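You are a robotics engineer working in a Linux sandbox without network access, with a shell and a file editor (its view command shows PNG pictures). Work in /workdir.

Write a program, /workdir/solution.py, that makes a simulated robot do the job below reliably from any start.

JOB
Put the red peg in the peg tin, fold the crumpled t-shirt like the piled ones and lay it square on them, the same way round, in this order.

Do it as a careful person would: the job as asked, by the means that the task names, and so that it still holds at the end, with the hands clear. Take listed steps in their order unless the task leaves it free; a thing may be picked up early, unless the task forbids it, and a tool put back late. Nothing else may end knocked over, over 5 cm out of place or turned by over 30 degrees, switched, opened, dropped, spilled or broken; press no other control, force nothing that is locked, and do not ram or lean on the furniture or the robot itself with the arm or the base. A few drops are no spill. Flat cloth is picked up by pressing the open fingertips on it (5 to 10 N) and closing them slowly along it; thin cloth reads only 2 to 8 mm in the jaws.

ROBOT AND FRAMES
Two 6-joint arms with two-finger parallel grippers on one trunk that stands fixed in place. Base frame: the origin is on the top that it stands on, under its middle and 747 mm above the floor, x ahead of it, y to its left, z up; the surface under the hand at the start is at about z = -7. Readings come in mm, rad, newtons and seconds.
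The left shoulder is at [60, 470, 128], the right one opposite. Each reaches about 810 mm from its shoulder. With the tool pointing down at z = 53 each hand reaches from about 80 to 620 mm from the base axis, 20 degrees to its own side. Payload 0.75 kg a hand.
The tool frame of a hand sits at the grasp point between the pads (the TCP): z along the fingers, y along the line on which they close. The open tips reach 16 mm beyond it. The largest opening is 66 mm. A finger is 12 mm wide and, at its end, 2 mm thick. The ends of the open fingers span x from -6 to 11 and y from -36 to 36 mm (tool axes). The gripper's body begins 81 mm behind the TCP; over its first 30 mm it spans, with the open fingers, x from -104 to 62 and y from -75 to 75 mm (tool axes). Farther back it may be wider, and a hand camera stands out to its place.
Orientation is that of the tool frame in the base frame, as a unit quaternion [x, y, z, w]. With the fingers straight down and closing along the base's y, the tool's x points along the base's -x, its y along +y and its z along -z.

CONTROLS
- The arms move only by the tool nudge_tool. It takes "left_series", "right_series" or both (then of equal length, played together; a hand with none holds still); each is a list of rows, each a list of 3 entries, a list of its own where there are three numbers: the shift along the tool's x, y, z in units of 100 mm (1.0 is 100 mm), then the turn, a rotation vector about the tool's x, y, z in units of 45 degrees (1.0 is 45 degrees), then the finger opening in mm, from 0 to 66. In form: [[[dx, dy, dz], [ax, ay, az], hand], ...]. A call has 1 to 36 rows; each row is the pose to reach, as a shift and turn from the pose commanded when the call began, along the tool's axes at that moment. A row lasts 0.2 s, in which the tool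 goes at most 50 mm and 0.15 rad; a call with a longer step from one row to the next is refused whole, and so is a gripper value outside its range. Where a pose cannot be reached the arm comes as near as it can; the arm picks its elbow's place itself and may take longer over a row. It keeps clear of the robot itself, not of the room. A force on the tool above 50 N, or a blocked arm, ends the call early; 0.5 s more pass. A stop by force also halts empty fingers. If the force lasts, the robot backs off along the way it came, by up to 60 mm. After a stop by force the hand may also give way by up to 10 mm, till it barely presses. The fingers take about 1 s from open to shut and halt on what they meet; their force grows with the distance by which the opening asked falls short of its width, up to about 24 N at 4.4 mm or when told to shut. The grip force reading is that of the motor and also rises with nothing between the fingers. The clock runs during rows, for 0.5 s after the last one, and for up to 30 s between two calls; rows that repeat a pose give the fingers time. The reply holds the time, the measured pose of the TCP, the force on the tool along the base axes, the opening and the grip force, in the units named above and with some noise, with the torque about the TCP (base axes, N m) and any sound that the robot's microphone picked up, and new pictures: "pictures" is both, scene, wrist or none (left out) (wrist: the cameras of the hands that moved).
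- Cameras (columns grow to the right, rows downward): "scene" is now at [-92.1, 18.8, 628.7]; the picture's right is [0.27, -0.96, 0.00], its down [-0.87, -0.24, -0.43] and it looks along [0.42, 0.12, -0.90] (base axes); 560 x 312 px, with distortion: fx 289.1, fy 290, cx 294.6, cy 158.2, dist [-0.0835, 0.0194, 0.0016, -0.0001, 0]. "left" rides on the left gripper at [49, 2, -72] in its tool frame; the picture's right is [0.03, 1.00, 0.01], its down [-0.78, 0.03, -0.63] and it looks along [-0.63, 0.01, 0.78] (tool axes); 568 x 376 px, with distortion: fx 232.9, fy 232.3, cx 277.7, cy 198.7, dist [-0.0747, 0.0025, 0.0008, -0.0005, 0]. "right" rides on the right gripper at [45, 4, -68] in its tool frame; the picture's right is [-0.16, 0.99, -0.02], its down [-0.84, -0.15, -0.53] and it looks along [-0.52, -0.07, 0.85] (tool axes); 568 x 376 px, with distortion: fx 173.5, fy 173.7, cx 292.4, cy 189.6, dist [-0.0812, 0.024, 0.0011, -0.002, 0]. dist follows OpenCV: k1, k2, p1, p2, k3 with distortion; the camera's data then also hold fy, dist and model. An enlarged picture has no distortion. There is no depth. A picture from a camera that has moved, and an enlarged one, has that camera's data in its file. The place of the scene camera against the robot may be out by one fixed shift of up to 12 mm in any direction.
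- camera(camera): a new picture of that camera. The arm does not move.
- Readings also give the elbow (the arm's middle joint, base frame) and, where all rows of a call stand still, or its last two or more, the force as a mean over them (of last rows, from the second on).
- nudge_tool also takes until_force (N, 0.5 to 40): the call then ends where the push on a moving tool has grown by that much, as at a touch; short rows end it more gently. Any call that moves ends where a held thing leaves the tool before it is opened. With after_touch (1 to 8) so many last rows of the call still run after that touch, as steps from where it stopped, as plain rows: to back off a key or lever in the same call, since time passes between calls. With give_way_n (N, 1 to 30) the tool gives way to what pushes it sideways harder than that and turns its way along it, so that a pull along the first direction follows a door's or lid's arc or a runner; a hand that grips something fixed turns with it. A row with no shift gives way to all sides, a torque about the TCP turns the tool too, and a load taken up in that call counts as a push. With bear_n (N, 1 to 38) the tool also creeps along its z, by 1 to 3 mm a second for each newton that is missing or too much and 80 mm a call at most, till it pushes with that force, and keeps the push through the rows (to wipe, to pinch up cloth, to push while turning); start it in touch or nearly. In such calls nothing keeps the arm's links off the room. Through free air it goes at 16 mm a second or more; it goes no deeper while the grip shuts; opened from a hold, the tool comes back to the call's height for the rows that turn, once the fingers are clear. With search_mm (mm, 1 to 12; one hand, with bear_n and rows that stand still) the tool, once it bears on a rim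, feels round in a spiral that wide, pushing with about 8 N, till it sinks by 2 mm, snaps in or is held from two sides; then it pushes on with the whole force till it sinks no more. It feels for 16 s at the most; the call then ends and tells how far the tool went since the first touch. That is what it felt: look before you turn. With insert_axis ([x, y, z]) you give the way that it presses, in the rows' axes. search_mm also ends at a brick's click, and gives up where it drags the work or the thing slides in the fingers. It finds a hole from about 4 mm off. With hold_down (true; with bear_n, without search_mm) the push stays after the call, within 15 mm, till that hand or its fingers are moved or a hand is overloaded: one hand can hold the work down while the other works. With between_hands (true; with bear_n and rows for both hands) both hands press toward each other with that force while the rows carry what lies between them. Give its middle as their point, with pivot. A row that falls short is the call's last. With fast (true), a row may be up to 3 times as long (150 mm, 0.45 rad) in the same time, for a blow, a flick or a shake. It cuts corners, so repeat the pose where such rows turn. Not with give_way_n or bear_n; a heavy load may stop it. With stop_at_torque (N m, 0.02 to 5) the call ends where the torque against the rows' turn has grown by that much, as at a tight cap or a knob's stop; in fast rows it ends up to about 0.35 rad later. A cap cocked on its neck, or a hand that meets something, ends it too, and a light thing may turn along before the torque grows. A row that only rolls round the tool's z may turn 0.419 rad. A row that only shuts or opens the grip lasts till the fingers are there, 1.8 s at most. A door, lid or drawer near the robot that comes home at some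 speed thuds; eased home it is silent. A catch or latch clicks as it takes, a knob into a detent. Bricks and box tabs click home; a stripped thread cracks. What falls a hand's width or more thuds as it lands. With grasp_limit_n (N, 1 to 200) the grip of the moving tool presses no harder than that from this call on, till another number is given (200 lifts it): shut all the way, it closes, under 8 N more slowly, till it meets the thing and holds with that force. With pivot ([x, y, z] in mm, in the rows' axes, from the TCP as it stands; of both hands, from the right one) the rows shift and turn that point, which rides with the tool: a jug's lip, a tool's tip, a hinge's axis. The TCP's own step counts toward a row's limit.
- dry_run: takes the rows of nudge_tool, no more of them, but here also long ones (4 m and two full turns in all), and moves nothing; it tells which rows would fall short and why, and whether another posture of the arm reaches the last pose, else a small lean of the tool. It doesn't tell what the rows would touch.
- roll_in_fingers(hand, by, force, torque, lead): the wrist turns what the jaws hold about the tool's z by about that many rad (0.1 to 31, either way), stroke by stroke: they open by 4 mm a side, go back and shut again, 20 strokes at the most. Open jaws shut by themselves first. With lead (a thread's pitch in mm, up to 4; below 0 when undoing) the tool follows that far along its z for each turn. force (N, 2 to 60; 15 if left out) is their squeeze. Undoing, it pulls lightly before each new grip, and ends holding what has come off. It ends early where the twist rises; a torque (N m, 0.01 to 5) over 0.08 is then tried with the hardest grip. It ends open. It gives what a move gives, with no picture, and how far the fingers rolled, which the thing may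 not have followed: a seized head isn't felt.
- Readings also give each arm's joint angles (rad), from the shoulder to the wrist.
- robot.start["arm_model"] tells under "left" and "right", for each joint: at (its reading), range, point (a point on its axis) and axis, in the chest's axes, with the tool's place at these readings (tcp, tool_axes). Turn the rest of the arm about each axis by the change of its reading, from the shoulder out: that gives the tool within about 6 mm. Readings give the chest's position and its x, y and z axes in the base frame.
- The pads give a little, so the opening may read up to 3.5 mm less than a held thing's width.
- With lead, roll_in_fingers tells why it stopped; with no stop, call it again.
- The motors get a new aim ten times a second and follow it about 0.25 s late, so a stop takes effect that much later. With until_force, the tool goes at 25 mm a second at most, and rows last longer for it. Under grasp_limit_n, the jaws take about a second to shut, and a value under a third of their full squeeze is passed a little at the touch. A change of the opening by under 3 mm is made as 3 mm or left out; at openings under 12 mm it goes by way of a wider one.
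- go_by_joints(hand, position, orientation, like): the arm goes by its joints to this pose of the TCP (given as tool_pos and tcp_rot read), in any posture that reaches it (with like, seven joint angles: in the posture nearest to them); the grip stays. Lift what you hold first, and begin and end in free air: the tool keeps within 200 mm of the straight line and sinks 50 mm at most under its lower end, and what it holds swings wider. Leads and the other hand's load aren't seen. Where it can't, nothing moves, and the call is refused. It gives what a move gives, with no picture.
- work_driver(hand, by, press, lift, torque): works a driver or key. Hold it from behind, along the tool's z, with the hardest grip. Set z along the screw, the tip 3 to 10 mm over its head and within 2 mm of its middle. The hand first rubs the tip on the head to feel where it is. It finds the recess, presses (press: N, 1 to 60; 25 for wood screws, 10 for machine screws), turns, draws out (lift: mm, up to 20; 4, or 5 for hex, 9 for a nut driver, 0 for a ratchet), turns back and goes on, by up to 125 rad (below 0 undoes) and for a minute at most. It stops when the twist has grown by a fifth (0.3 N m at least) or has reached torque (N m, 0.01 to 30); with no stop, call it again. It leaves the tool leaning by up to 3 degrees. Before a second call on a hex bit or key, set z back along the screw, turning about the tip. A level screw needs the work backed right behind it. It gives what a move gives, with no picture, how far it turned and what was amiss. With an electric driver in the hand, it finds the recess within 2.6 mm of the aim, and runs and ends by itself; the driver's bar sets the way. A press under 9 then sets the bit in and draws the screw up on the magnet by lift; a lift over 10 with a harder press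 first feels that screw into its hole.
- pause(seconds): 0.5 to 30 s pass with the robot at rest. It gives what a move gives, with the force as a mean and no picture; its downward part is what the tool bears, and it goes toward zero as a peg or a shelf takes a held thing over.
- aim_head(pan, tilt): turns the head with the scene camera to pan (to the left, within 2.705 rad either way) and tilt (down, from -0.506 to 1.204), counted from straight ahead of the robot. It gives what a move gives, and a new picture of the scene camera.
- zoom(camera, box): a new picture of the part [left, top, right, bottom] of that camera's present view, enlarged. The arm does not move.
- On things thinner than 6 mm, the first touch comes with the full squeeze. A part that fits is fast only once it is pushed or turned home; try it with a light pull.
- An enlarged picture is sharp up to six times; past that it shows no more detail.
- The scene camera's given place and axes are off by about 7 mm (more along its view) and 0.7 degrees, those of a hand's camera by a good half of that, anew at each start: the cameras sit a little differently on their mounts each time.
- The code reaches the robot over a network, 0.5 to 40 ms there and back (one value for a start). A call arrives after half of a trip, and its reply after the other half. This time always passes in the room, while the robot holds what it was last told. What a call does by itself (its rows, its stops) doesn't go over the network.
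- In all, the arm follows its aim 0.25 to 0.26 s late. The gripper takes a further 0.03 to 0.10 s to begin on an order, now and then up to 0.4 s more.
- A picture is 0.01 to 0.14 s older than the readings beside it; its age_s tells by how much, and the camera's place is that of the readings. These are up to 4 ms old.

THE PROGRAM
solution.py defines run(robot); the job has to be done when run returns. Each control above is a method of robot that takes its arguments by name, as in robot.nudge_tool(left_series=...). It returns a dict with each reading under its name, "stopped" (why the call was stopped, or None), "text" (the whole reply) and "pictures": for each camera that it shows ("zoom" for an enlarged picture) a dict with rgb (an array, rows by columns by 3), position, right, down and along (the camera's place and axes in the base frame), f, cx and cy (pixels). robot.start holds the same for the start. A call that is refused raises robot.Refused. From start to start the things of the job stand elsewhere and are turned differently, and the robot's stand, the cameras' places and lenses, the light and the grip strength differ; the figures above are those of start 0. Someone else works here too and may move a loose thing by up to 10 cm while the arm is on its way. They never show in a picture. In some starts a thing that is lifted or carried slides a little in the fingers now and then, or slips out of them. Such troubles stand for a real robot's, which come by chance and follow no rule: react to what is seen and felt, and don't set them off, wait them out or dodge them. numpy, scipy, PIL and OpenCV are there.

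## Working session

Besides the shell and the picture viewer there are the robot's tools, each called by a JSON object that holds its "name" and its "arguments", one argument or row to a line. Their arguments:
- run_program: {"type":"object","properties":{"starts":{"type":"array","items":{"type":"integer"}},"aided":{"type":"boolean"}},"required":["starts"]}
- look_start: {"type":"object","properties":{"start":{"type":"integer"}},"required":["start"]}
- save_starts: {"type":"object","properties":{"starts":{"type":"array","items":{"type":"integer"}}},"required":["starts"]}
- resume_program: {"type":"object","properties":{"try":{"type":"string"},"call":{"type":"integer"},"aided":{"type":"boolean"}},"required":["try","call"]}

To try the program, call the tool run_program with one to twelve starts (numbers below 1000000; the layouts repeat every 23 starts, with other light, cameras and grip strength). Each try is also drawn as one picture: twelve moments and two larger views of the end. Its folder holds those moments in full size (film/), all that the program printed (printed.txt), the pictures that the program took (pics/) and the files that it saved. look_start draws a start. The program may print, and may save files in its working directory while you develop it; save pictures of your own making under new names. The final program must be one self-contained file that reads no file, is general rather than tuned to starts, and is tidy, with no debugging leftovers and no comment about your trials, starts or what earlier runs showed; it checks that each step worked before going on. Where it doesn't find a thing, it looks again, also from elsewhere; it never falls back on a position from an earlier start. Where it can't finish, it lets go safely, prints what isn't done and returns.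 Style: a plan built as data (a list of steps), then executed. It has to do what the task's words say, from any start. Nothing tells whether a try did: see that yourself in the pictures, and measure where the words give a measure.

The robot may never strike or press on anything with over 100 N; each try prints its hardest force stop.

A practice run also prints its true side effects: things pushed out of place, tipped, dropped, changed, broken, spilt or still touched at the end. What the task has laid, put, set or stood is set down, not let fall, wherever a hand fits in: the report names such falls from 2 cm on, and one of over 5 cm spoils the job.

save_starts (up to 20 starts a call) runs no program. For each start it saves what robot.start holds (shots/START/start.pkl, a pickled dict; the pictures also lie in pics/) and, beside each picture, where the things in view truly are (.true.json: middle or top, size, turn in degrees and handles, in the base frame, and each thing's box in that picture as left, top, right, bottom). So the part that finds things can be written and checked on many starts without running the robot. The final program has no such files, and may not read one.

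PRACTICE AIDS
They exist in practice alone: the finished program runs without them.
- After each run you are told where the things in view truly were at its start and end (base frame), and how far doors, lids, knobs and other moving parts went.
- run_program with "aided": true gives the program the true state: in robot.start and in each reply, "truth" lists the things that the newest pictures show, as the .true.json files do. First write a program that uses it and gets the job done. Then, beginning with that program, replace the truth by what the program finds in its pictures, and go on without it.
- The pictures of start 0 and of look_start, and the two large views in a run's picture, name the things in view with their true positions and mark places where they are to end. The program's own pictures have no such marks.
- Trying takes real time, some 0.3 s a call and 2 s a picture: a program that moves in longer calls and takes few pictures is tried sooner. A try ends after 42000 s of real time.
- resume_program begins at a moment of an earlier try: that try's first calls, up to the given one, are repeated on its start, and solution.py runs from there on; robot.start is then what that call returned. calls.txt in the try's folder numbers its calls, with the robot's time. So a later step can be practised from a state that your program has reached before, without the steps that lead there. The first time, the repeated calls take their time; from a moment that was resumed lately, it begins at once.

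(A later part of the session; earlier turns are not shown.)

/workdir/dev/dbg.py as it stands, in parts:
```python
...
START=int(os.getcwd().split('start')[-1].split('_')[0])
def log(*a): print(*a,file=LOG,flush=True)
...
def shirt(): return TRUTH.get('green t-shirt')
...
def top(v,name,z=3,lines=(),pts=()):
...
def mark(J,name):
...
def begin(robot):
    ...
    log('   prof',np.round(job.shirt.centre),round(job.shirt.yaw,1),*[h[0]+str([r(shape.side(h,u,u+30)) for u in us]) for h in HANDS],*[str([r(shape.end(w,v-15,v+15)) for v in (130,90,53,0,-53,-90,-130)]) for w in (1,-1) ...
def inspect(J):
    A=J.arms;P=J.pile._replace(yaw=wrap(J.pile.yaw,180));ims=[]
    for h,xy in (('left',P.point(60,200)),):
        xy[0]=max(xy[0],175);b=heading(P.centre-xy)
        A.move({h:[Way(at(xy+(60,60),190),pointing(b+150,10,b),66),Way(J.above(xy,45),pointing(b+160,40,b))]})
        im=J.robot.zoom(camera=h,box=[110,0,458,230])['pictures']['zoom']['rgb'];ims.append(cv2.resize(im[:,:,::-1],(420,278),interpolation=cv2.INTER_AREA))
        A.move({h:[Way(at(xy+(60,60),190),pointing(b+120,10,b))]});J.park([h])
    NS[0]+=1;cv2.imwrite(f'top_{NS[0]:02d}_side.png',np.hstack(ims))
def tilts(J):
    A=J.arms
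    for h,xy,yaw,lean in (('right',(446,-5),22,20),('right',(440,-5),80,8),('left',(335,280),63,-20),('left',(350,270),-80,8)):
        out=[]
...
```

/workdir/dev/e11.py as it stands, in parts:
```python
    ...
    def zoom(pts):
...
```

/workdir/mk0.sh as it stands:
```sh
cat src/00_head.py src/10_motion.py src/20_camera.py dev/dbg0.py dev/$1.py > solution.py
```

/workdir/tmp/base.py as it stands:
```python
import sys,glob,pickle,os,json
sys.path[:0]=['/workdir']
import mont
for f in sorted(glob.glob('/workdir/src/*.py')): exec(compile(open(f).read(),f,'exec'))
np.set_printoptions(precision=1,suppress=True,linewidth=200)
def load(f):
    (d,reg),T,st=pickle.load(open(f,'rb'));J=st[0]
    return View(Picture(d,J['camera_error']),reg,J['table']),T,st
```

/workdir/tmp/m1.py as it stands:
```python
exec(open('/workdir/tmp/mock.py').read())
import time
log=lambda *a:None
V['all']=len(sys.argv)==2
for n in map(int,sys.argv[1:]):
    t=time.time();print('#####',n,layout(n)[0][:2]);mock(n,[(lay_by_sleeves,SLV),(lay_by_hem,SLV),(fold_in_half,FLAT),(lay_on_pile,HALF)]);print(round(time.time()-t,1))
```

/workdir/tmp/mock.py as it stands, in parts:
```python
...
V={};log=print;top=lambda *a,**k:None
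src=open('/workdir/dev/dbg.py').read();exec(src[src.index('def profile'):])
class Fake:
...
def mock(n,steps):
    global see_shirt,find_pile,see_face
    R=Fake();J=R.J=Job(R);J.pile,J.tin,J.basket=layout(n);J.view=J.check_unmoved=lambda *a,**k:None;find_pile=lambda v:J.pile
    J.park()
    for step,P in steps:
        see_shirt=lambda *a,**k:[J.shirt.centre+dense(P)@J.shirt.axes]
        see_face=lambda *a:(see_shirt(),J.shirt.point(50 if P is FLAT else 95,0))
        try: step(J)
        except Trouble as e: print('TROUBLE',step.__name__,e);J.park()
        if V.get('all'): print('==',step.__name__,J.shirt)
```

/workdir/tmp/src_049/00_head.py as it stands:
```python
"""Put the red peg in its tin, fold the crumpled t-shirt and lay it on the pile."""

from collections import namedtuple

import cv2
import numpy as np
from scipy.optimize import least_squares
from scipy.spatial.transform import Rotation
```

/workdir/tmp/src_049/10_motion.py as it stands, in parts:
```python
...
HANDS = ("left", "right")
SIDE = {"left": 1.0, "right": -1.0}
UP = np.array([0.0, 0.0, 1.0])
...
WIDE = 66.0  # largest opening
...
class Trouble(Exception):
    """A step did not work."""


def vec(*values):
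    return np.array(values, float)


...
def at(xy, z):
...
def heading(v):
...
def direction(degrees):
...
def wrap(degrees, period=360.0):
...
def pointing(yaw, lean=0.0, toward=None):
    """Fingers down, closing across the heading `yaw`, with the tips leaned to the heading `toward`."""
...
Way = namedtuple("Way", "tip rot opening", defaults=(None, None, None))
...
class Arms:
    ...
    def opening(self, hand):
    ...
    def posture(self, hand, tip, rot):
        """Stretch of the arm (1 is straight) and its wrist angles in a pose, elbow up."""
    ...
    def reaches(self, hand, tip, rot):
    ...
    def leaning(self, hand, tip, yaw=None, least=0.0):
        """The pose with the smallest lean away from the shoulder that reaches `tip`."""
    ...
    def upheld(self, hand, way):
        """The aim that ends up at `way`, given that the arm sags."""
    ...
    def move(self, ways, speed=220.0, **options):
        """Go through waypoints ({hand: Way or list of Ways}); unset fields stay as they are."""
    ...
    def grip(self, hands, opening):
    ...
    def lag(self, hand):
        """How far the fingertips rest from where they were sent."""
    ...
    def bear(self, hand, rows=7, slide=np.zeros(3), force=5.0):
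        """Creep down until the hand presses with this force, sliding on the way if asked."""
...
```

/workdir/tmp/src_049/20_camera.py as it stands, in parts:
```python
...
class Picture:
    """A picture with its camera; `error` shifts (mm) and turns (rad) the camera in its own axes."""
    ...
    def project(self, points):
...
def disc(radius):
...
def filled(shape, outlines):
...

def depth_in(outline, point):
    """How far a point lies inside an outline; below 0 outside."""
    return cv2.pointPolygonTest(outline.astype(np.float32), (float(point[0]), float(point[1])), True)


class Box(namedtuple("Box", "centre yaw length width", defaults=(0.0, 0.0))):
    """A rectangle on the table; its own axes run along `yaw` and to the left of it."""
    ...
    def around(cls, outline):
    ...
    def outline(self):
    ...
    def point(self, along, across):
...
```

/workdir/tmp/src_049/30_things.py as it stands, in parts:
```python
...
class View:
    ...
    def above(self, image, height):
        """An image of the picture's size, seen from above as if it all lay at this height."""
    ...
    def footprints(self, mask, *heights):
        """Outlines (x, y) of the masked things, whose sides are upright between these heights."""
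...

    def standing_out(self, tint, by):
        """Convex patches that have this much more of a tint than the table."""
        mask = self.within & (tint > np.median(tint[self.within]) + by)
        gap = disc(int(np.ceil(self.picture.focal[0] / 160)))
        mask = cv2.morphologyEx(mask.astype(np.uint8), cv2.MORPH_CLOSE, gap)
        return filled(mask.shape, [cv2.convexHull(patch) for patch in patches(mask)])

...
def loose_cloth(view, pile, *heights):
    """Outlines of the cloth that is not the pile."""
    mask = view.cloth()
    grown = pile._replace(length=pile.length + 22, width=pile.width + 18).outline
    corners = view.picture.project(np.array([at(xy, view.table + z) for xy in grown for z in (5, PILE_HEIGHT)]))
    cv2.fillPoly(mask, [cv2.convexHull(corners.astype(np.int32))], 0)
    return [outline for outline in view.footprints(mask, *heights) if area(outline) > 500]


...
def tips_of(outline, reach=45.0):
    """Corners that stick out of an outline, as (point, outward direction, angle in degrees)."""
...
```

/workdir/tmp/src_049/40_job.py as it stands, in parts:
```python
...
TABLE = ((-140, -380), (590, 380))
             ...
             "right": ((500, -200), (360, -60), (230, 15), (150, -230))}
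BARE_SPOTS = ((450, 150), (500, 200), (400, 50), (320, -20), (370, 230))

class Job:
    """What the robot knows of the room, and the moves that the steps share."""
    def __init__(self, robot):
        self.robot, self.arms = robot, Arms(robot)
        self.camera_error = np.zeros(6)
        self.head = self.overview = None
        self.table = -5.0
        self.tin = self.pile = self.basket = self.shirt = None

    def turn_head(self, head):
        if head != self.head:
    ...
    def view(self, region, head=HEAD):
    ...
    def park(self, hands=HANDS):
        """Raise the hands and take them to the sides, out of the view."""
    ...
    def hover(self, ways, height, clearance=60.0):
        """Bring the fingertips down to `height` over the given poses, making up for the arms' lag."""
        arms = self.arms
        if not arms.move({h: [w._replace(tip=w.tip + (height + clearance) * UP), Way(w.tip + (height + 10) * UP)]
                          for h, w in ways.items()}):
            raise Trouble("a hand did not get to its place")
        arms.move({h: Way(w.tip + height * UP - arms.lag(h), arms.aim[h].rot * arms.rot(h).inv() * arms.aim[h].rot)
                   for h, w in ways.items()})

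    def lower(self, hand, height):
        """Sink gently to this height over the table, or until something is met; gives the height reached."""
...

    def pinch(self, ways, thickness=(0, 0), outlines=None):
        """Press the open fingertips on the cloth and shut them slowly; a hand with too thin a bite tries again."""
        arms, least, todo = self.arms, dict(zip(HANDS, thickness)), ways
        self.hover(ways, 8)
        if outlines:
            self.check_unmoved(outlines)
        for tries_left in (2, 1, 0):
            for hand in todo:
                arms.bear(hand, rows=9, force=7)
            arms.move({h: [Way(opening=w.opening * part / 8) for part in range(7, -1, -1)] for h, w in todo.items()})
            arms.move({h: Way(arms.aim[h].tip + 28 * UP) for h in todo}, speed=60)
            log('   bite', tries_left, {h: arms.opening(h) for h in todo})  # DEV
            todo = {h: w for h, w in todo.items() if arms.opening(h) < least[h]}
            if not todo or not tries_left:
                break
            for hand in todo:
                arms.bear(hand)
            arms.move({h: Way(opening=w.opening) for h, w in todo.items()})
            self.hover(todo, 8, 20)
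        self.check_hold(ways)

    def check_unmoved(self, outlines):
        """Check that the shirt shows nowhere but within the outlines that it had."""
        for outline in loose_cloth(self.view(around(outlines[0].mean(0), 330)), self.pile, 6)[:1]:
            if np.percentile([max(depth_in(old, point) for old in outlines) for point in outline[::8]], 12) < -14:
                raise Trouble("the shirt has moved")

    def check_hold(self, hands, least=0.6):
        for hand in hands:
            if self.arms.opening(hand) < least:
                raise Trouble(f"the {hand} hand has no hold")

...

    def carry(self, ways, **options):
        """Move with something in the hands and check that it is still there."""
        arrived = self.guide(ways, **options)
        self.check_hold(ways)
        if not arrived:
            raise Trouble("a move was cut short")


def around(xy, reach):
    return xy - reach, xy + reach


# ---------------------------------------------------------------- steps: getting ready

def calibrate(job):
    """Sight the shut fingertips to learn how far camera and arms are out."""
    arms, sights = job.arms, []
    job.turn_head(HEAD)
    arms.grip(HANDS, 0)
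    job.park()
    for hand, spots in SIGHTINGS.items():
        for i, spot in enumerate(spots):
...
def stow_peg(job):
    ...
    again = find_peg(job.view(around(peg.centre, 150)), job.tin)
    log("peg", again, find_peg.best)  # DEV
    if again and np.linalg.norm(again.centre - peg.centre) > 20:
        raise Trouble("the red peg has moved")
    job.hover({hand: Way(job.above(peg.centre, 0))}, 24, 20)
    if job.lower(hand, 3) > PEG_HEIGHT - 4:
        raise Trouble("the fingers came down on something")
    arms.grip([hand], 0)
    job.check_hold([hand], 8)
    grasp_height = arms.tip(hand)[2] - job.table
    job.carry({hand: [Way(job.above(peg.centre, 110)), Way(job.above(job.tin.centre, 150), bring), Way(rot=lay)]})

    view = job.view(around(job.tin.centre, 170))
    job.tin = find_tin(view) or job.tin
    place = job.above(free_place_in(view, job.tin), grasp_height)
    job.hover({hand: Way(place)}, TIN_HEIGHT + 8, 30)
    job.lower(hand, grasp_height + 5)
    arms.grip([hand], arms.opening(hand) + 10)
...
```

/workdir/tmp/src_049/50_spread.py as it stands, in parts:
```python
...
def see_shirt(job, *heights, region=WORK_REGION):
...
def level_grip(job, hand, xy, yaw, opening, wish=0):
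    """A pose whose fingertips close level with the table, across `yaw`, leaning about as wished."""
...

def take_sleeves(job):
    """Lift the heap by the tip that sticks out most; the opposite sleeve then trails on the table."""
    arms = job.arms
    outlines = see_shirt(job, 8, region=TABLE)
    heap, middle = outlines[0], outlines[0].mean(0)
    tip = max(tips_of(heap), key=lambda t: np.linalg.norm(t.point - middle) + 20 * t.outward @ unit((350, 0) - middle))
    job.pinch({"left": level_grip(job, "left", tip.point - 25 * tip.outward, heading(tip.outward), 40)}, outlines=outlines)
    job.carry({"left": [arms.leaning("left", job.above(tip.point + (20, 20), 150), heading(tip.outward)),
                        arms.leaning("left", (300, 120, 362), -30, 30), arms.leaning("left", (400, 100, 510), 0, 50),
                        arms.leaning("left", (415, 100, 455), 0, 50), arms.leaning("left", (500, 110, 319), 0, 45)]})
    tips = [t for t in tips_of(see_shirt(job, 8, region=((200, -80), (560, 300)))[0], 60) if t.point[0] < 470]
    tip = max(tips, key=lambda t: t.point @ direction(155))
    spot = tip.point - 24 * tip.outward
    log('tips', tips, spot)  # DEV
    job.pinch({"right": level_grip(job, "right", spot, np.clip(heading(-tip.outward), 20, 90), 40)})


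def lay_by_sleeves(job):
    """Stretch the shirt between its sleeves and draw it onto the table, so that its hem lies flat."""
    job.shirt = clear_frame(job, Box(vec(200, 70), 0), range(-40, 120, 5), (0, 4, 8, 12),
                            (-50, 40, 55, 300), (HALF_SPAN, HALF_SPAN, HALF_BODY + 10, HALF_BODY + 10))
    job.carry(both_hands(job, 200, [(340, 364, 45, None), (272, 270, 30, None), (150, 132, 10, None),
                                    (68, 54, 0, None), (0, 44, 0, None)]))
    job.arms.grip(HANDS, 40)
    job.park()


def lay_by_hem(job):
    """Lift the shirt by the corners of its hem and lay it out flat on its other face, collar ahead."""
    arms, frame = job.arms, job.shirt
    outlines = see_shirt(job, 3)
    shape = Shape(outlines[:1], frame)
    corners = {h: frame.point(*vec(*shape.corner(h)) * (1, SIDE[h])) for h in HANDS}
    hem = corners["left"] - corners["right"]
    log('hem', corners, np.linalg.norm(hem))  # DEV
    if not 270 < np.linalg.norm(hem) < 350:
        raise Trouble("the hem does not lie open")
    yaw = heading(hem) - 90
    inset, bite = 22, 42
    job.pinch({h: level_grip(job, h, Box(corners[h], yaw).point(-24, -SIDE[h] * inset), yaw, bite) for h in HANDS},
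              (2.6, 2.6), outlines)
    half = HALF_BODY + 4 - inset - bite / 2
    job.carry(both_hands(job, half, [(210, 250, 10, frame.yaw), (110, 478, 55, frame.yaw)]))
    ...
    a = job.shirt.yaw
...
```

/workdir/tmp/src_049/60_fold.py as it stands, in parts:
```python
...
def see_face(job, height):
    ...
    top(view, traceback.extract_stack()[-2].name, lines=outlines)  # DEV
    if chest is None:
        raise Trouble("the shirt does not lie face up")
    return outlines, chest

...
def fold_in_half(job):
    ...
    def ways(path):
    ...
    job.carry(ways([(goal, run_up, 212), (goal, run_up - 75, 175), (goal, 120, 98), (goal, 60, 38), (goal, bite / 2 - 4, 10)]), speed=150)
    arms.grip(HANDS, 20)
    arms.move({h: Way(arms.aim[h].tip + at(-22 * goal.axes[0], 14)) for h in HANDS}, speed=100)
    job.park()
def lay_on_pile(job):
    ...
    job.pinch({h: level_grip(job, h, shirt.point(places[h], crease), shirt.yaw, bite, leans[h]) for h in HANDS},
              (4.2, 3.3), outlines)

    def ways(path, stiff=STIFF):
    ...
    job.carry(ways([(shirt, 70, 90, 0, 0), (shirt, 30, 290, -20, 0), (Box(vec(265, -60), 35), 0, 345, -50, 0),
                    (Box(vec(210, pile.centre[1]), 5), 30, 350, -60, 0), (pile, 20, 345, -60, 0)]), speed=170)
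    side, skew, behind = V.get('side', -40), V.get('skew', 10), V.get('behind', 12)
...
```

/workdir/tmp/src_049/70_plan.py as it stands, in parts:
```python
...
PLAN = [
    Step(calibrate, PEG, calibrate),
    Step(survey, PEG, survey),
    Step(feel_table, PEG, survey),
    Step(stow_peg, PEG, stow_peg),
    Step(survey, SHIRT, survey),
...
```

```bash
cd /workdir; cat > tmp/ed.py <<'E'
def sub(f,a,b):
    s=open(f).read();assert s.count(a)==1,(f,a,s.count(a));open(f,'w').write(s.replace(a,b))
def between(f,a,b,new):
    s=open(f).read();i=s.index(a);j=s.index(b,i) if b else len(s);open(f,'w').write(s[:i]+new+s[j:])
E
python3 - <<'E'
exec(open('tmp/ed.py').read())
sub('src/00_head.py','import namedtuple','import Counter, namedtuple')
sub('src/10_motion.py','''    """A step did not work."""
''','''    """A step did not work."""


class Miss(Trouble):
    """A step did not get under way, and has left things as they were."""
''')
sub('src/20_camera.py','''def depth_in(''','''def middle_of(outline):
    moments = cv2.moments(outline.astype(np.float32))
    return vec(moments["m10"], moments["m01"]) / moments["m00"]


def depth_in(''')
f='src/30_things.py'
sub(f,'''        mask = self.within & (tint > np.median(tint[self.within]) + by)
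        gap = disc(int(np.ceil(self.picture.focal[0] / 160)))
        mask = cv2.morphologyEx(mask.astype(np.uint8), cv2.MORPH_CLOSE, gap)
''','''        mask = self.closed(self.within & (tint > np.median(tint[self.within]) + by), 9)
''')
sub(f,'''    def standing_out(''','''    def closed(self, mask, gap):
        """The mask with its gaps of up to about so many mm filled."""
        radius = int(np.ceil(gap * self.picture.focal[0] / 1440))
        return cv2.morphologyEx(mask.astype(np.uint8), cv2.MORPH_CLOSE, disc(radius))

    def standing_out(''')
sub(f,"view.footprints(mask, *heights) if area","view.footprints(view.closed(mask, 16), *heights) if area")
f='src/40_job.py'
sub(f,'raise Trouble("a hand did not get to its place")','raise Miss("a hand did not get to its place")')
sub(f,'raise Trouble("the shirt has moved")','raise Miss("the shirt has moved")')
sub(f,'''    def pinch(self, ways, thickness=(0, 0), outlines=None):
        """Press the open fingertips on the cloth and shut them slowly; a hand with too thin a bite tries again."""
''','''    def pinch(self, ways, outlines=None, thickness=(1, 1), force=7, stages=8):
        """Press the open fingertips on the cloth and shut them; a hand with too thin a bite tries again.

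        More force and more stages of shutting take up more layers.
        """
''')
sub(f,'''                arms.bear(hand, rows=9, force=7)
            arms.move({h: [Way(opening=w.opening * part / 8) for part in range(7, -1, -1)] for h, w in todo.items()})
''','''                arms.bear(hand, rows=force + 2, force=force)
            arms.move({h: [Way(opening=o) for o in np.linspace(w.opening, 0, stages + 1)[1:]] for h, w in todo.items()})
''')
sub(f,'''            self.hover(todo, 8, 20)
        self.check_hold(ways)
''','''            self.hover(todo, 8, 20)
        if not all(map(self.holds, ways)):
            raise Miss("the fingers did not take up the cloth")
''')
between(f,"    def check_hold(","    def carry(",'''    def holds(self, hand):
        return self.arms.aim[hand].opening == 0 and self.arms.opening(hand) > 0.6

    def check_hold(self, hands):
        for hand in hands:
            if not self.holds(hand):
                raise Trouble(f"the {hand} hand has no hold")

    def guide(self, ways, as_measured=False, **options):
        """Go through waypoints, making up for the arms' usual sag, or for the one that they have now."""
        arms = self.arms
        return arms.move({h: [way._replace(tip=way.tip - arms.lag(h)[2] * UP) if as_measured else arms.upheld(h, way)
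                              for way in ways[h]] for h in ways}, **options)

''')
sub(f,'''            raise Trouble("a move was cut short")
''','''            raise Trouble("a move was cut short")

    def let_go(self):
        """Set down whatever the hands hold, and take them away."""
        arms = self.arms
        raised = [h for h in HANDS if self.holds(h) and arms.tip(h)[2] > self.table + 45]
        for hand in sorted(HANDS, key=lambda h: (h in raised, h == "left")):
            if raised[:1] == [hand]:
                self.guide({hand: [arms.leaning(hand, at(arms.aim[hand].tip, max(arms.aim[hand].tip[2], 300))),
                                   arms.leaning(hand, at(FREE_SPOT, 380)), arms.leaning(hand, self.above(FREE_SPOT, 80))]})
                self.lower(hand, 5)
            elif self.holds(hand) and hand not in raised:
                self.lower(hand, 8)
            arms.grip([hand], min(arms.opening(hand) + 20, WIDE))
            self.park([hand])
''')
sub(f,"    job.check_hold([hand], 8)\n","    job.check_hold([hand])\n")
sub(f,"BARE_SPOTS = ","FREE_SPOT = (270, 130)\nBARE_SPOTS = ")
sub(f,"        self.tin = self.pile = self.basket = self.shirt = None\n","        self.tin = self.pile = self.basket = self.shirt = None\n        self.lift_side = None  # once the shirt has been laid out: the hand on whose side to lift it again\n")
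f='src/50_spread.py'
between(f,"    outlines = see_shirt(job, 8, region=TABLE)","def lay_by_sleeves",'''    outlines = see_shirt(job, 8, region=TABLE)
    middle = middle_of(outlines[0])
    toward = direction(-45 if job.lift_side is None else job.shirt.yaw + 90 * SIDE[job.lift_side])
    tip = best_tip(tips_of(outlines[0]), lambda p: np.linalg.norm(p - middle) + 0.4 * (p - middle) @ toward)
    job.pinch({"left": level_grip(job, "left", tip.point - 25 * tip.outward, heading(tip.outward), 40)}, outlines,
              force=V.get('lforce', 7), stages=V.get('lstages', 8))
    twist = V.get('twist', 0)
    job.carry({"left": [arms.leaning("left", job.above(tip.point + (20, 20), 150), heading(tip.outward)),
                        arms.leaning("left", (300, 120, 362), -30, 30), arms.leaning("left", (400, 90, 510), twist, 50),
                        arms.leaning("left", (415, 90, 455), twist, 50), arms.leaning("left", (500, 120, 319), twist, 45)]})
    tips = [t for t in tips_of(see_shirt(job, 8, region=((200, -80), (560, 300)))[0], 60) if t.point[0] < 500]
    tip = best_tip(tips, lambda p: p @ direction(155 if job.lift_side is None else 175))
    hangs_long = tip.point[0] < 385
    job.lift_side = "left" if hangs_long and job.lift_side != "left" else "right"
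    log('tips', tips, tip.point)  # DEV
    yaw = np.clip(heading(-tip.outward), 20, 90)
    job.pinch({"right": level_grip(job, "right", tip.point - 22 * tip.outward, yaw, 38)}, force=5, stages=1)


''')
sub(f,'''def take_sleeves(job):''','''def best_tip(tips, merit):
    if not tips:
        raise Trouble("no tip of the shirt sticks out")
    return max(tips, key=lambda tip: merit(tip.point))


def take_sleeves(job):''')
sub(f,"(2.6, 2.6), outlines)","outlines, (2.6, 2.6))")
f='src/60_fold.py'
sub(f,"(2.6, 2.6), outlines)","outlines, (2.6, 2.6))")
sub(f,"(4.2, 3.3), outlines)","outlines, (4.2, 3.3))\n    places = {h: u + SIDE[h] * V.get('spread', 0) / 2 for h, u in places.items()}")
sub(f,'''    if chest is None:
''','''    job.lift_side = "right" if chest is None else "left"
    if chest is None:
''')
between(f,"                    (Box(vec(210, pile.centre[1]), 5)","    arms.grip(HANDS, 20)\n    job.guide",'''                    (Box(vec(210, pile.centre[1]), 5), 30, 350, -60, 0), (pile, 30, 355, -60, 0)]), speed=170)
    for k, D in enumerate(V['drapes']):  # DEV
        side, skew, behind, start = D.get('side', -42), D.get('skew', 6), D.get('behind', 4), D.get('start', 20)

        def askew(part):
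            return Box(pile.point(-behind * part, 0), pile.yaw + skew * part)

        if k:
            job.carry(ways([(pile, 40, 110, -45, 0), (pile, 0, 230, -60, 0), (pile, 30, 365, -60, 0)]), speed=170)
        job.carry(ways([(pile, start, 365, -60, 0), (pile, start, 342, -60, 0)]), speed=120)
        top(job.view(around(pile.centre, 190)), 'over', 45, lines=[pile.outline])  # DEV
        job.carry(ways([(askew(0.3), start, 305 if start < 30 else 325, -60, 0), (askew(1), side, 235, -60, 0)]), speed=120, as_measured=True)
        job.carry(ways([(askew(1), side - 22, 185, -60, 0)]), speed=120, as_measured=True)
        top(job.view(around(pile.centre, 190)), 'down', 45, lines=[pile.outline])  # DEV
        job.carry(ways([(askew(1), side - 22, 160, -60, 0), (askew(0.8), -48, 138, -55, 0), (askew(0.6), -26, 120, -50, 0),
                        (askew(0.4), 2, 94, -45, -10), (askew(0.2), 36, 65, -45, -20)]), speed=120, as_measured=True)
        job.carry(ways([(pile, V.get('end', 75), V.get('low', 26), -45, -35)], 0), speed=100)
        log('drape', D)  # DEV
        top(job.view(around(pile.centre, 190)), 'laid', 60, lines=[pile.outline])  # DEV
''')
open('src/70_plan.py','a').write('''TRIES = 6  # for each step


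def execute(job, plan):
    """Take the steps in turn, going back after trouble; gives the steps that are left undone."""
    place, failures = 0, Counter()
    while place < len(plan):
        step = plan[place]
        try:
            step.do(job)
            mark(job, step.do.__name__)  # DEV
            place += 1
        except (Trouble, job.robot.Refused) as trouble:
            print(f"{step.do.__name__}: {trouble}")
            log('TROUBLE', step.do.__name__, trouble)  # DEV
            job.let_go()
            failures[step] += 1
            if failures[step] == TRIES:
                break
            while not isinstance(trouble, Miss) and plan[place].do is not step.again_from:
                place -= 1
    return plan[place:]


def run(robot):
    for part in dict.fromkeys(step.part for step in execute(Job(robot), PLAN)):
        print("Not done:", part)
''')
between('dev/dbg.py','def inspect(J)',None,'''def inspect(J):
    A=J.arms;P=J.pile._replace(yaw=wrap(J.pile.yaw,180));h='left';xy=vec(max(P.point(200,0)[0],200),P.centre[1]+170);b=heading(P.centre-xy)
    for lean in (65,70,60,75,55,50,40,35):
        if A.reaches(h,J.above(xy,115),pointing(b,lean,b)): break
    A.move({h:[Way(at(xy+(60,90),190),pointing(b+30,10,b),66),Way(J.above(xy+(20,20),150),pointing(b,lean,b)),Way(J.above(xy,115))]})
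    d=J.robot.camera(camera=h)['pictures'][h];c=Picture(d).project(J.above(P.centre,50))
    c=np.clip(c,(140,93),(428,283))
    im=J.robot.zoom(camera=h,box=[c[0]-139,c[1]-92,c[0]+139,c[1]+92])['pictures']['zoom']['rgb']
    A.move({h:[Way(J.above(xy+(20,20),150)),Way(at(xy+(60,90),190),pointing(b+30,10,b))]});J.park([h])
    NS[0]+=1;cv2.imwrite(f'top_{NS[0]:02d}_side.png',cv2.resize(im[::-1,::-1,::-1],(420,278),interpolation=cv2.INTER_AREA))
''')
E
cat > dev/f3.py <<'E'
S=[246,367,379,310,233,389,340,362,460+13,460+0,460+19,460+20]
def run(robot):
    global TRIES
    TRIES=4
    i=S.index(START);a,b=dict(start=20),dict(start=75)
    V.update(twist=-30,back=(66,46)[i%2],spread=(0,10)[i//2%2],drapes=[a,b,b] if i//4%2 else [b,a,b]);log(V)
    J=begin(robot)
    if not execute(J,PLAN): inspect(J)
E
sh mk.sh f3; sed -i "s/^V={};/V=dict(drapes=[dict(start=20),dict(start=75)],back=46);/" tmp/mock.py; sed -i 's/r\[h+._opening.\]=max(o,8)/r[h+"_opening"]=max(o,8)/' tmp/mock.py; python3 tmp/m1.py 0 13 16 17 18 6 5 9 1 12 19 20 21 22 2>&1| grep -B1 '!\|TROU\|Error' | cut -c1-200 | head -30
```

```text
##### 0 (array([  36., -235.]), -3.0)
TROUBLE lay_by_sleeves the left hand has no hold
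--
##### 13 (array([ -18., -229.]), -1.0)
TROUBLE lay_by_sleeves the left hand has no hold
--
##### 16 (array([  29., -180.]), -7.0)
TROUBLE lay_by_sleeves the left hand has no hold
--
##### 17 (array([  56., -254.]), -1.0)
TROUBLE lay_by_sleeves the left hand has no hold
--
##### 18 (array([  61., -244.]), 2.0)
TROUBLE lay_by_sleeves the left hand has no hold
--
##### 6 (array([   0., -190.]), 0)
TROUBLE lay_by_sleeves the left hand has no hold
--
##### 5 (array([  39., -248.]), 6.0)
TROUBLE lay_by_sleeves the left hand has no hold
--
##### 9 (array([  57., -188.]), 0.0)
TROUBLE lay_by_sleeves the left hand has no hold
--
##### 1 (array([   8., -235.]), -5.0)
TROUBLE lay_by_sleeves the left hand has no hold
--
##### 12 (array([  32., -235.]), -7.0)
TROUBLE lay_by_sleeves the left hand has no hold
--
```

```bash
cd /workdir; sed -i 's/^    J.park()$/    J.park();J.arms.grip(HANDS,0)/' tmp/mock.py; python3 tmp/m1.py 0 13 16 17 18 6 5 9 1 12 19 20 21 22 2>&1| grep -B1 '!\|TROU\|Error' | cut -c1-200 | head -20; python3 - <<'E'
exec(open('/workdir/tmp/mock.py').read())
R=Fake();J=R.J=Job(R);A=J.arms
for tw in (0,-30,-50):
    print([np.round(A.posture('left',*A.leaning('left',p,tw,l)[:2]),2).tolist() for p,l in (((400,90,510),50),((500,120,319),45))])
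E
```

```text
[[0.96, -0.0, 1.17, -0.84], [0.88, 0.0, 0.99, -0.67]]
[[0.96, -0.0, 1.17, -0.32], [0.88, 0.0, 0.99, -0.15]]
[[0.96, -0.0, 1.17, 0.03], [0.88, -0.0, 0.99, 0.2]]
```

```bash
cd /workdir; python3 - <<'E'
exec(open('tmp/ed.py').read())
f='src/50_spread.py'
sub(f,'''    job.pinch({"left": level_grip(job, "left", tip.point - 25 * tip.outward, heading(tip.outward), 40)}, outlines,''','''    yaw = wrap(heading(tip.outward) + 30, 180) - 30
    job.pinch({"left": level_grip(job, "left", tip.point - 25 * tip.outward, yaw, 40)}, outlines,''')
sub(f,"150), heading(tip.outward)),","150), yaw),")
E
sh mk.sh f3
```

```text
(no output)
```

{"name": "run_program", "arguments": {
  "starts": [246,367,379,310,233,389,340,362,473,460,479,480],
  "aided": true
}}

```text
start 246: the program ran to its end; ended at 254 s after 156 calls; force stops 0; side effects: none; picture: runs/050_start246/film.png
truly, at the start (base frame, mm): red peg middle [382.0, 118.0, 7.0], turned -147.0 degrees; peg tin top [323.0, -153.0, 3.0], turned -83.0 degrees; green t-shirt middle [172.0, 190.0, 24.0], its own corners (two of the hem, then the upper outer ends) [[190.0, 184.0, 0.0], [153.0, 240.0, 0.0], [129.0, 275.0, 4.0], [242.0, 120.0, 0.0]], the middle of its top edge [165.0, 305.0, 0.0], 24% lying open; blue peg middle [338.0, -128.0, 11.0], turned -83.0 degrees; peg tin middle [323.0, -153.0, 16.0], turned -83.0 degrees; folded green t-shirt middle [29.0, -180.0, 30.0], turned -97.0 degrees; folded green t-shirt middle [39.0, -180.0, 9.0], turned -100.0 degrees
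truly, at the end (base frame, mm): red peg middle [321.0, -171.0, 11.0], turned -84.0 degrees; peg tin top [319.0, -154.0, 3.0], turned -84.0 degrees; green t-shirt middle [14.0, -164.0, 55.0], its own corners (two of the hem, then the upper outer ends) [[87.0, -168.0, 46.0], [99.0, -180.0, 46.0], [62.0, -123.0, 46.0], [21.0, -198.0, 59.0]], the middle of its top edge [124.0, -184.0, 46.0], 27% lying open; washing basket middle [478.0, 528.0, 34.0], turned 3.0 degrees; peg tin middle [319.0, -154.0, 16.0], turned -84.0 degrees; blue peg middle [334.0, -128.0, 11.0], turned -84.0 degrees; folded green t-shirt middle [29.0, -180.0, 30.0], turned -97.0 degrees; folded green t-shirt middle [39.0, -180.0, 9.0], turned -100.0 degrees

start 367: the program ran to its end; ended at 270 s after 162 calls; force stops 0; side effects: none; picture: runs/050_start367/film.png
truly, at the start (base frame, mm): red peg middle [296.0, 19.0, 6.0], turned 117.0 degrees; peg tin top [325.0, -211.0, 1.0], turned -71.0 degrees; green t-shirt middle [224.0, 184.0, 23.0], its own corners (two of the hem, then the upper outer ends) [[242.0, 179.0, -1.0], [203.0, 233.0, -1.0], [177.0, 267.0, 3.0], [296.0, 118.0, -2.0]], the middle of its top edge [212.0, 299.0, -1.0], 24% lying open; blue peg middle [334.0, -181.0, 10.0], turned -71.0 degrees; peg tin middle [325.0, -211.0, 14.0], turned -71.0 degrees; folded green t-shirt middle [67.0, -216.0, 29.0], turned -84.0 degrees; folded green t-shirt middle [79.0, -209.0, 7.0], turned -86.0 degrees
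truly, at the end (base frame, mm): red peg middle [320.0, -232.0, 10.0], turned 111.0 degrees; peg tin top [321.0, -214.0, 1.0], turned -71.0 degrees; green t-shirt middle [55.0, -221.0, 54.0], its own corners (two of the hem, then the upper outer ends) [[140.0, -193.0, 46.0], [144.0, -225.0, 40.0], [66.0, -172.0, 40.0], [71.0, -248.0, 57.0]], the middle of its top edge [159.0, -212.0, 47.0], 25% lying open; washing basket middle [423.0, 569.0, 31.0], turned 5.0 degrees; peg tin middle [321.0, -214.0, 14.0], turned -71.0 degrees; blue peg middle [330.0, -184.0, 10.0], turned -71.0 degrees; folded green t-shirt middle [67.0, -216.0, 29.0], turned -84.0 degrees; folded green t-shirt middle [79.0, -209.0, 7.0], turned -86.0 degrees

start 379: the program ran to its end; ended at 321 s after 185 calls; force stops 0; side effects: none; picture: runs/050_start379/film.png
truly, at the start (base frame, mm): red peg middle [401.0, 53.0, 4.0], turned -153.0 degrees; peg tin top [301.0, -204.0, 1.0], turned -103.0 degrees; green t-shirt middle [113.0, 150.0, 22.0], its own corners (two of the hem, then the upper outer ends) [[131.0, 145.0, -2.0], [90.0, 198.0, -2.0], [64.0, 231.0, 2.0], [188.0, 85.0, -3.0]], the middle of its top edge [97.0, 264.0, -2.0], 24% lying open; blue peg middle [325.0, -184.0, 8.0], turned -103.0 degrees; peg tin middle [301.0, -204.0, 14.0], turned -103.0 degrees; folded green t-shirt middle [54.0, -195.0, 28.0], turned -96.0 degrees; folded green t-shirt middle [64.0, -195.0, 7.0], turned -98.0 degrees; washing basket middle [470.0, 549.0, 30.0], turned 23.0 degrees
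truly, at the end (base frame, mm): red peg middle [298.0, -224.0, 8.0], turned -99.0 degrees; peg tin top [303.0, -201.0, 1.0], turned -103.0 degrees; green t-shirt middle [32.0, -175.0, 52.0], its own corners (two of the hem, then the upper outer ends) [[133.0, -191.0, 44.0], [101.0, -204.0, 40.0], [28.0, -131.0, 39.0], [59.0, -224.0, 50.0]], the middle of its top edge [123.0, -206.0, 51.0], 26% lying open; washing basket middle [470.0, 549.0, 30.0], turned 23.0 degrees; peg tin middle [303.0, -201.0, 14.0], turned -103.0 degrees; blue peg middle [327.0, -182.0, 8.0], turned -103.0 degrees; folded green t-shirt middle [54.0, -191.0, 28.0], turned -99.0 degrees; folded green t-shirt middle [64.0, -193.0, 7.0], turned -101.0 degrees

start 310: the program ran to its end; ended at 240 s after 157 calls; force stops 0; side effects: none; picture: runs/050_start310/film.png
truly, at the start (base frame, mm): red peg middle [401.0, 53.0, 4.0], turned -153.0 degrees; peg tin top [301.0, -204.0, 1.0], turned -103.0 degrees; green t-shirt middle [113.0, 150.0, 22.0], its own corners (two of the hem, then the upper outer ends) [[131.0, 145.0, -2.0], [90.0, 198.0, -2.0], [64.0, 231.0, 2.0], [188.0, 85.0, -3.0]], the middle of its top edge [97.0, 264.0, -2.0], 24% lying open; blue peg middle [325.0, -184.0, 8.0], turned -103.0 degrees; peg tin middle [301.0, -204.0, 14.0], turned -103.0 degrees; folded green t-shirt middle [54.0, -195.0, 28.0], turned -96.0 degrees; washing basket middle [470.0, 549.0, 30.0], turned 23.0 degrees; folded green t-shirt middle [64.0, -195.0, 7.0], turned -98.0 degrees
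truly, at the end (base frame, mm): red peg middle [295.0, -224.0, 8.0], turned -98.0 degrees; peg tin top [302.0, -202.0, 1.0], turned -103.0 degrees; green t-shirt middle [44.0, -181.0, 52.0], its own corners (two of the hem, then the upper outer ends) [[155.0, -179.0, 45.0], [140.0, -186.0, 40.0], [96.0, -143.0, 40.0], [16.0, -205.0, 63.0]], the middle of its top edge [139.0, -189.0, 54.0], 27% lying open; washing basket middle [470.0, 549.0, 30.0], turned 23.0 degrees; peg tin middle [302.0, -202.0, 14.0], turned -103.0 degrees; blue peg middle [327.0, -182.0, 8.0], turned -103.0 degrees; folded green t-shirt middle [54.0, -195.0, 28.0], turned -96.0 degrees; folded green t-shirt middle [64.0, -195.0, 7.0], turned -98.0 degrees

start 233: the program ran to its end; ended at 263 s after 164 calls; force stops 0; side effects: none; picture: runs/050_start233/film.png
truly, at the start (base frame, mm): red peg middle [388.0, 44.0, 0.0], turned -123.0 degrees; peg tin top [232.0, -255.0, -4.0], turned -103.0 degrees; green t-shirt middle [171.0, 202.0, 18.0], its own corners (two of the hem, then the upper outer ends) [[189.0, 197.0, -7.0], [150.0, 251.0, -7.0], [125.0, 285.0, -3.0], [244.0, 135.0, -7.0]], the middle of its top edge [160.0, 316.0, -6.0], 24% lying open; blue peg middle [255.0, -235.0, 5.0], turned -103.0 degrees; peg tin middle [232.0, -255.0, 11.0], turned -103.0 degrees; folded green t-shirt middle [20.0, -204.0, 23.0], turned -93.0 degrees; folded green t-shirt middle [31.0, -200.0, 2.0], turned -96.0 degrees; washing basket middle [457.0, 578.0, 25.0], turned -13.0 degrees
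truly, at the end (base frame, mm): red peg middle [228.0, -269.0, 5.0], turned -94.0 degrees; peg tin top [238.0, -253.0, -4.0], turned -103.0 degrees; green t-shirt middle [15.0, -198.0, 49.0], its own corners (two of the hem, then the upper outer ends) [[80.0, -200.0, 50.0], [97.0, -206.0, 35.0], [54.0, -158.0, 35.0], [45.0, -243.0, 45.0]], the middle of its top edge [111.0, -205.0, 35.0], 26% lying open; peg tin middle [238.0, -253.0, 11.0], turned -103.0 degrees; blue peg middle [260.0, -234.0, 5.0], turned -102.0 degrees; washing basket middle [457.0, 578.0, 25.0], turned -13.0 degrees; folded green t-shirt middle [20.0, -204.0, 23.0], turned -93.0 degrees; folded green t-shirt middle [31.0, -200.0, 2.0], turned -96.0 degrees

start 389: the program ran to its end; ended at 239 s after 157 calls; force stops 0; side effects: none; picture: runs/050_start389/film.png
truly, at the start (base frame, mm): red peg middle [114.0, -77.0, 2.0], turned -22.0 degrees; peg tin top [322.0, -197.0, -2.0], turned -95.0 degrees; green t-shirt middle [169.0, 140.0, 20.0], its own corners (two of the hem, then the upper outer ends) [[188.0, 140.0, -4.0], [136.0, 182.0, -4.0], [103.0, 209.0, 0.0], [256.0, 93.0, -5.0]], the middle of its top edge [129.0, 248.0, -4.0], 24% lying open; blue peg middle [342.0, -172.0, 6.0], turned -95.0 degrees; peg tin middle [322.0, -197.0, 12.0], turned -95.0 degrees; washing basket middle [365.0, 543.0, 30.0], turned 35.0 degrees; folded green t-shirt middle [12.0, -225.0, 26.0], turned -82.0 degrees; folded green t-shirt middle [24.0, -217.0, 5.0], turned -85.0 degrees
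truly, at the end (base frame, mm): red peg middle [319.0, -218.0, 6.0], turned 82.0 degrees; peg tin top [325.0, -197.0, -2.0], turned -95.0 degrees; green t-shirt middle [5.0, -221.0, 50.0], its own corners (two of the hem, then the upper outer ends) [[107.0, -182.0, 46.0], [91.0, -223.0, 38.0], [16.0, -176.0, 37.0], [31.0, -245.0, 56.0]], the middle of its top edge [113.0, -206.0, 46.0], 26% lying open; washing basket middle [365.0, 543.0, 30.0], turned 35.0 degrees; peg tin middle [325.0, -197.0, 12.0], turned -95.0 degrees; blue peg middle [347.0, -172.0, 6.0], turned -95.0 degrees; folded green t-shirt middle [13.0, -223.0, 26.0], turned -81.0 degrees; folded green t-shirt middle [25.0, -214.0, 5.0], turned -84.0 degrees

start 340: the program ran to its end; ended at 305 s after 172 calls; force stops 0; side effects: none; picture: runs/050_start340/film.png
truly, at the start (base frame, mm): red peg middle [118.0, 27.0, -1.0], turned 6.0 degrees; peg tin top [384.0, -84.0, -5.0], turned -76.0 degrees; green t-shirt middle [117.0, 213.0, 16.0], its own corners (two of the hem, then the upper outer ends) [[133.0, 203.0, -8.0], [111.0, 266.0, -8.0], [97.0, 306.0, -4.0], [167.0, 128.0, -9.0]], the middle of its top edge [140.0, 326.0, -8.0], 24% lying open; blue peg middle [396.0, -55.0, 3.0], turned -76.0 degrees; peg tin middle [384.0, -84.0, 9.0], turned -76.0 degrees; washing basket middle [455.0, 585.0, 26.0], turned -23.0 degrees; folded green t-shirt middle [61.0, -244.0, 22.0], turned -88.0 degrees; folded green t-shirt middle [71.0, -240.0, 1.0], turned -91.0 degrees
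truly, at the end (base frame, mm): red peg middle [388.0, -99.0, 3.0], turned 106.0 degrees; peg tin top [384.0, -84.0, -5.0], turned -76.0 degrees; green t-shirt middle [42.0, -232.0, 45.0], its own corners (two of the hem, then the upper outer ends) [[114.0, -212.0, 49.0], [138.0, -223.0, 34.0], [109.0, -208.0, 40.0], [-11.0, -253.0, 49.0]], the middle of its top edge [140.0, -225.0, 43.0], 25% lying open; washing basket middle [455.0, 585.0, 26.0], turned -23.0 degrees; folded green t-shirt middle [61.0, -244.0, 22.0], turned -88.0 degrees; folded green t-shirt middle [71.0, -240.0, 1.0], turned -91.0 degrees; peg tin middle [384.0, -84.0, 9.0], turned -76.0 degrees; blue peg middle [399.0, -52.0, 3.0], turned -75.0 degrees

start 362: the program ran to its end; ended at 270 s after 170 calls; force stops 0; side effects: none; picture: runs/050_start362/film.png
truly, at the start (base frame, mm): red peg middle [302.0, 114.0, 5.0], turned -155.0 degrees; peg tin top [338.0, -138.0, 1.0], turned -73.0 degrees; green t-shirt middle [176.0, 220.0, 23.0], its own corners (two of the hem, then the upper outer ends) [[191.0, 209.0, -2.0], [174.0, 273.0, -1.0], [162.0, 314.0, 3.0], [220.0, 132.0, -2.0]], the middle of its top edge [206.0, 331.0, -1.0], 24% lying open; blue peg middle [348.0, -107.0, 10.0], turned -73.0 degrees; peg tin middle [338.0, -138.0, 16.0], turned -73.0 degrees; washing basket middle [491.0, 604.0, 33.0], turned -3.0 degrees; folded green t-shirt middle [56.0, -254.0, 28.0], turned -91.0 degrees; folded green t-shirt middle [66.0, -251.0, 7.0], turned -93.0 degrees
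truly, at the end (base frame, mm): red peg middle [342.0, -152.0, 10.0], turned -77.0 degrees; peg tin top [338.0, -138.0, 1.0], turned -73.0 degrees; green t-shirt middle [9.0, -267.0, 42.0], its own corners (two of the hem, then the upper outer ends) [[-19.0, -304.0, 40.0], [-94.0, -316.0, -49.0], [155.0, -235.0, 43.0], [26.0, -285.0, 40.0]], the middle of its top edge [167.0, -211.0, 42.0], 37% lying open; washing basket middle [491.0, 604.0, 33.0], turned -3.0 degrees; folded green t-shirt middle [56.0, -254.0, 28.0], turned -91.0 degrees; folded green t-shirt middle [66.0, -251.0, 7.0], turned -93.0 degrees; peg tin middle [338.0, -138.0, 16.0], turned -73.0 degrees; blue peg middle [349.0, -107.0, 10.0], turned -72.0 degrees

start 473: the program ran to its end; ended at 262 s after 162 calls; force stops 0; side effects: none; picture: runs/050_start473/film.png
truly, at the start (base frame, mm): red peg middle [318.0, -11.0, 6.0], turned -63.0 degrees; peg tin top [234.0, -275.0, 3.0], turned -106.0 degrees; green t-shirt middle [171.0, 163.0, 24.0], its own corners (two of the hem, then the upper outer ends) [[190.0, 162.0, 0.0], [142.0, 208.0, 0.0], [111.0, 237.0, 4.0], [254.0, 110.0, -1.0]], the middle of its top edge [140.0, 274.0, 0.0], 24% lying open; blue peg middle [259.0, -255.0, 11.0], turned -106.0 degrees; peg tin middle [234.0, -275.0, 17.0], turned -106.0 degrees; folded green t-shirt middle [-18.0, -229.0, 29.0], turned -91.0 degrees; folded green t-shirt middle [-5.0, -222.0, 8.0], turned -93.0 degrees; washing basket middle [459.0, 440.0, 32.0], turned -22.0 degrees
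truly, at the end (base frame, mm): red peg middle [232.0, -282.0, 11.0], turned -106.0 degrees; peg tin top [237.0, -277.0, 3.0], turned -106.0 degrees; green t-shirt middle [-25.0, -226.0, 54.0], its own corners (two of the hem, then the upper outer ends) [[64.0, -204.0, 43.0], [56.0, -204.0, 41.0], [41.0, -192.0, 42.0], [-32.0, -252.0, 57.0]], the middle of its top edge [87.0, -223.0, 45.0], 28% lying open; washing basket middle [459.0, 440.0, 32.0], turned -22.0 degrees; peg tin middle [237.0, -277.0, 17.0], turned -106.0 degrees; blue peg middle [266.0, -258.0, 11.0], turned -105.0 degrees; folded green t-shirt middle [-18.0, -227.0, 29.0], turned -91.0 degrees; folded green t-shirt middle [-5.0, -220.0, 8.0], turned -94.0 degrees

start 460: the program ran to its end; ended at 267 s after 163 calls; force stops 0; side effects: none; picture: runs/050_start460/film.png
truly, at the start (base frame, mm): red peg middle [97.0, -36.0, 1.0], turned 22.0 degrees; peg tin top [259.0, -184.0, -3.0], turned -94.0 degrees; green t-shirt middle [123.0, 217.0, 18.0], its own corners (two of the hem, then the upper outer ends) [[137.0, 205.0, -6.0], [124.0, 270.0, -6.0], [116.0, 312.0, -2.0], [160.0, 126.0, -6.0]], the middle of its top edge [161.0, 325.0, -6.0], 24% lying open; blue peg middle [279.0, -161.0, 5.0], turned -94.0 degrees; peg tin middle [259.0, -184.0, 10.0], turned -94.0 degrees; folded green t-shirt middle [36.0, -235.0, 24.0], turned -93.0 degrees; folded green t-shirt middle [47.0, -231.0, 3.0], turned -95.0 degrees; washing basket middle [462.0, 547.0, 30.0], turned 11.0 degrees
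truly, at the end (base frame, mm): red peg middle [259.0, -205.0, 5.0], turned 85.0 degrees; peg tin top [259.0, -184.0, -3.0], turned -94.0 degrees; green t-shirt middle [43.0, -226.0, 50.0], its own corners (two of the hem, then the upper outer ends) [[129.0, -220.0, 36.0], [150.0, -243.0, 35.0], [101.0, -226.0, 36.0], [39.0, -259.0, 57.0]], the middle of its top edge [147.0, -219.0, 49.0], 27% lying open; washing basket middle [462.0, 547.0, 30.0], turned 11.0 degrees; peg tin middle [259.0, -184.0, 10.0], turned -94.0 degrees; blue peg middle [284.0, -156.0, 5.0], turned -93.0 degrees; folded green t-shirt middle [36.0, -235.0, 24.0], turned -93.0 degrees; folded green t-shirt middle [47.0, -231.0, 3.0], turned -95.0 degrees

start 479: the program ran to its end; ended at 246 s after 155 calls; force stops 0; side effects: none; picture: runs/050_start479/film.png
truly, at the start (base frame, mm): red peg middle [251.0, -32.0, 2.0], turned 99.0 degrees; peg tin top [304.0, -222.0, -2.0], turned -101.0 degrees; green t-shirt middle [50.0, 159.0, 19.0], its own corners (two of the hem, then the upper outer ends) [[69.0, 156.0, -5.0], [24.0, 206.0, -5.0], [-5.0, 236.0, -1.0], [130.0, 101.0, -6.0]], the middle of its top edge [26.0, 272.0, -5.0], 24% lying open; blue peg middle [328.0, -200.0, 6.0], turned -101.0 degrees; peg tin middle [304.0, -222.0, 12.0], turned -101.0 degrees; folded green t-shirt middle [0.0, -231.0, 25.0], turned -86.0 degrees; folded green t-shirt middle [10.0, -226.0, 4.0], turned -89.0 degrees
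truly, at the end (base frame, mm): red peg middle [300.0, -232.0, 6.0], turned 81.0 degrees; peg tin top [304.0, -222.0, -2.0], turned -101.0 degrees; green t-shirt middle [-11.0, -227.0, 49.0], its own corners (two of the hem, then the upper outer ends) [[81.0, -193.0, 37.0], [71.0, -204.0, 37.0], [29.0, -180.0, 36.0], [-14.0, -258.0, 53.0]], the middle of its top edge [93.0, -214.0, 37.0], 27% lying open; washing basket middle [348.0, 521.0, 29.0], turned -3.0 degrees; peg tin middle [304.0, -222.0, 12.0], turned -101.0 degrees; blue peg middle [333.0, -199.0, 6.0], turned -98.0 degrees; folded green t-shirt middle [0.0, -231.0, 25.0], turned -86.0 degrees; folded green t-shirt middle [10.0, -226.0, 4.0], turned -89.0 degrees

start 480: the program ran to its end; ended at 267 s after 155 calls; force stops 0; side effects: none; picture: runs/050_start480/film.png
truly, at the start (base frame, mm): red peg middle [101.0, 24.0, 4.0], turned 43.0 degrees; peg tin top [317.0, -199.0, -1.0], turned -94.0 degrees; green t-shirt middle [182.0, 183.0, 21.0], its own corners (two of the hem, then the upper outer ends) [[197.0, 171.0, -4.0], [183.0, 236.0, -4.0], [174.0, 277.0, 0.0], [222.0, 92.0, -4.0]], the middle of its top edge [218.0, 292.0, -3.0], 24% lying open; blue peg middle [338.0, -175.0, 8.0], turned -94.0 degrees; peg tin middle [317.0, -199.0, 13.0], turned -94.0 degrees; folded green t-shirt middle [39.0, -232.0, 26.0], turned -95.0 degrees; folded green t-shirt middle [50.0, -229.0, 5.0], turned -98.0 degrees; washing basket middle [562.0, 509.0, 29.0], turned -7.0 degrees
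truly, at the end (base frame, mm): red peg middle [311.0, -213.0, 8.0], turned 86.0 degrees; peg tin top [317.0, -199.0, -1.0], turned -94.0 degrees; green t-shirt middle [29.0, -229.0, 51.0], its own corners (two of the hem, then the upper outer ends) [[128.0, -196.0, 47.0], [113.0, -226.0, 44.0], [97.0, -202.0, 38.0], [27.0, -266.0, 56.0]], the middle of its top edge [130.0, -240.0, 45.0], 26% lying open; peg tin middle [317.0, -199.0, 13.0], turned -94.0 degrees; blue peg middle [341.0, -174.0, 8.0], turned -90.0 degrees; washing basket middle [562.0, 509.0, 29.0], turned -7.0 degrees; folded green t-shirt middle [39.0, -232.0, 26.0], turned -95.0 degrees; folded green t-shirt middle [50.0, -229.0, 5.0], turned -98.0 degrees
```

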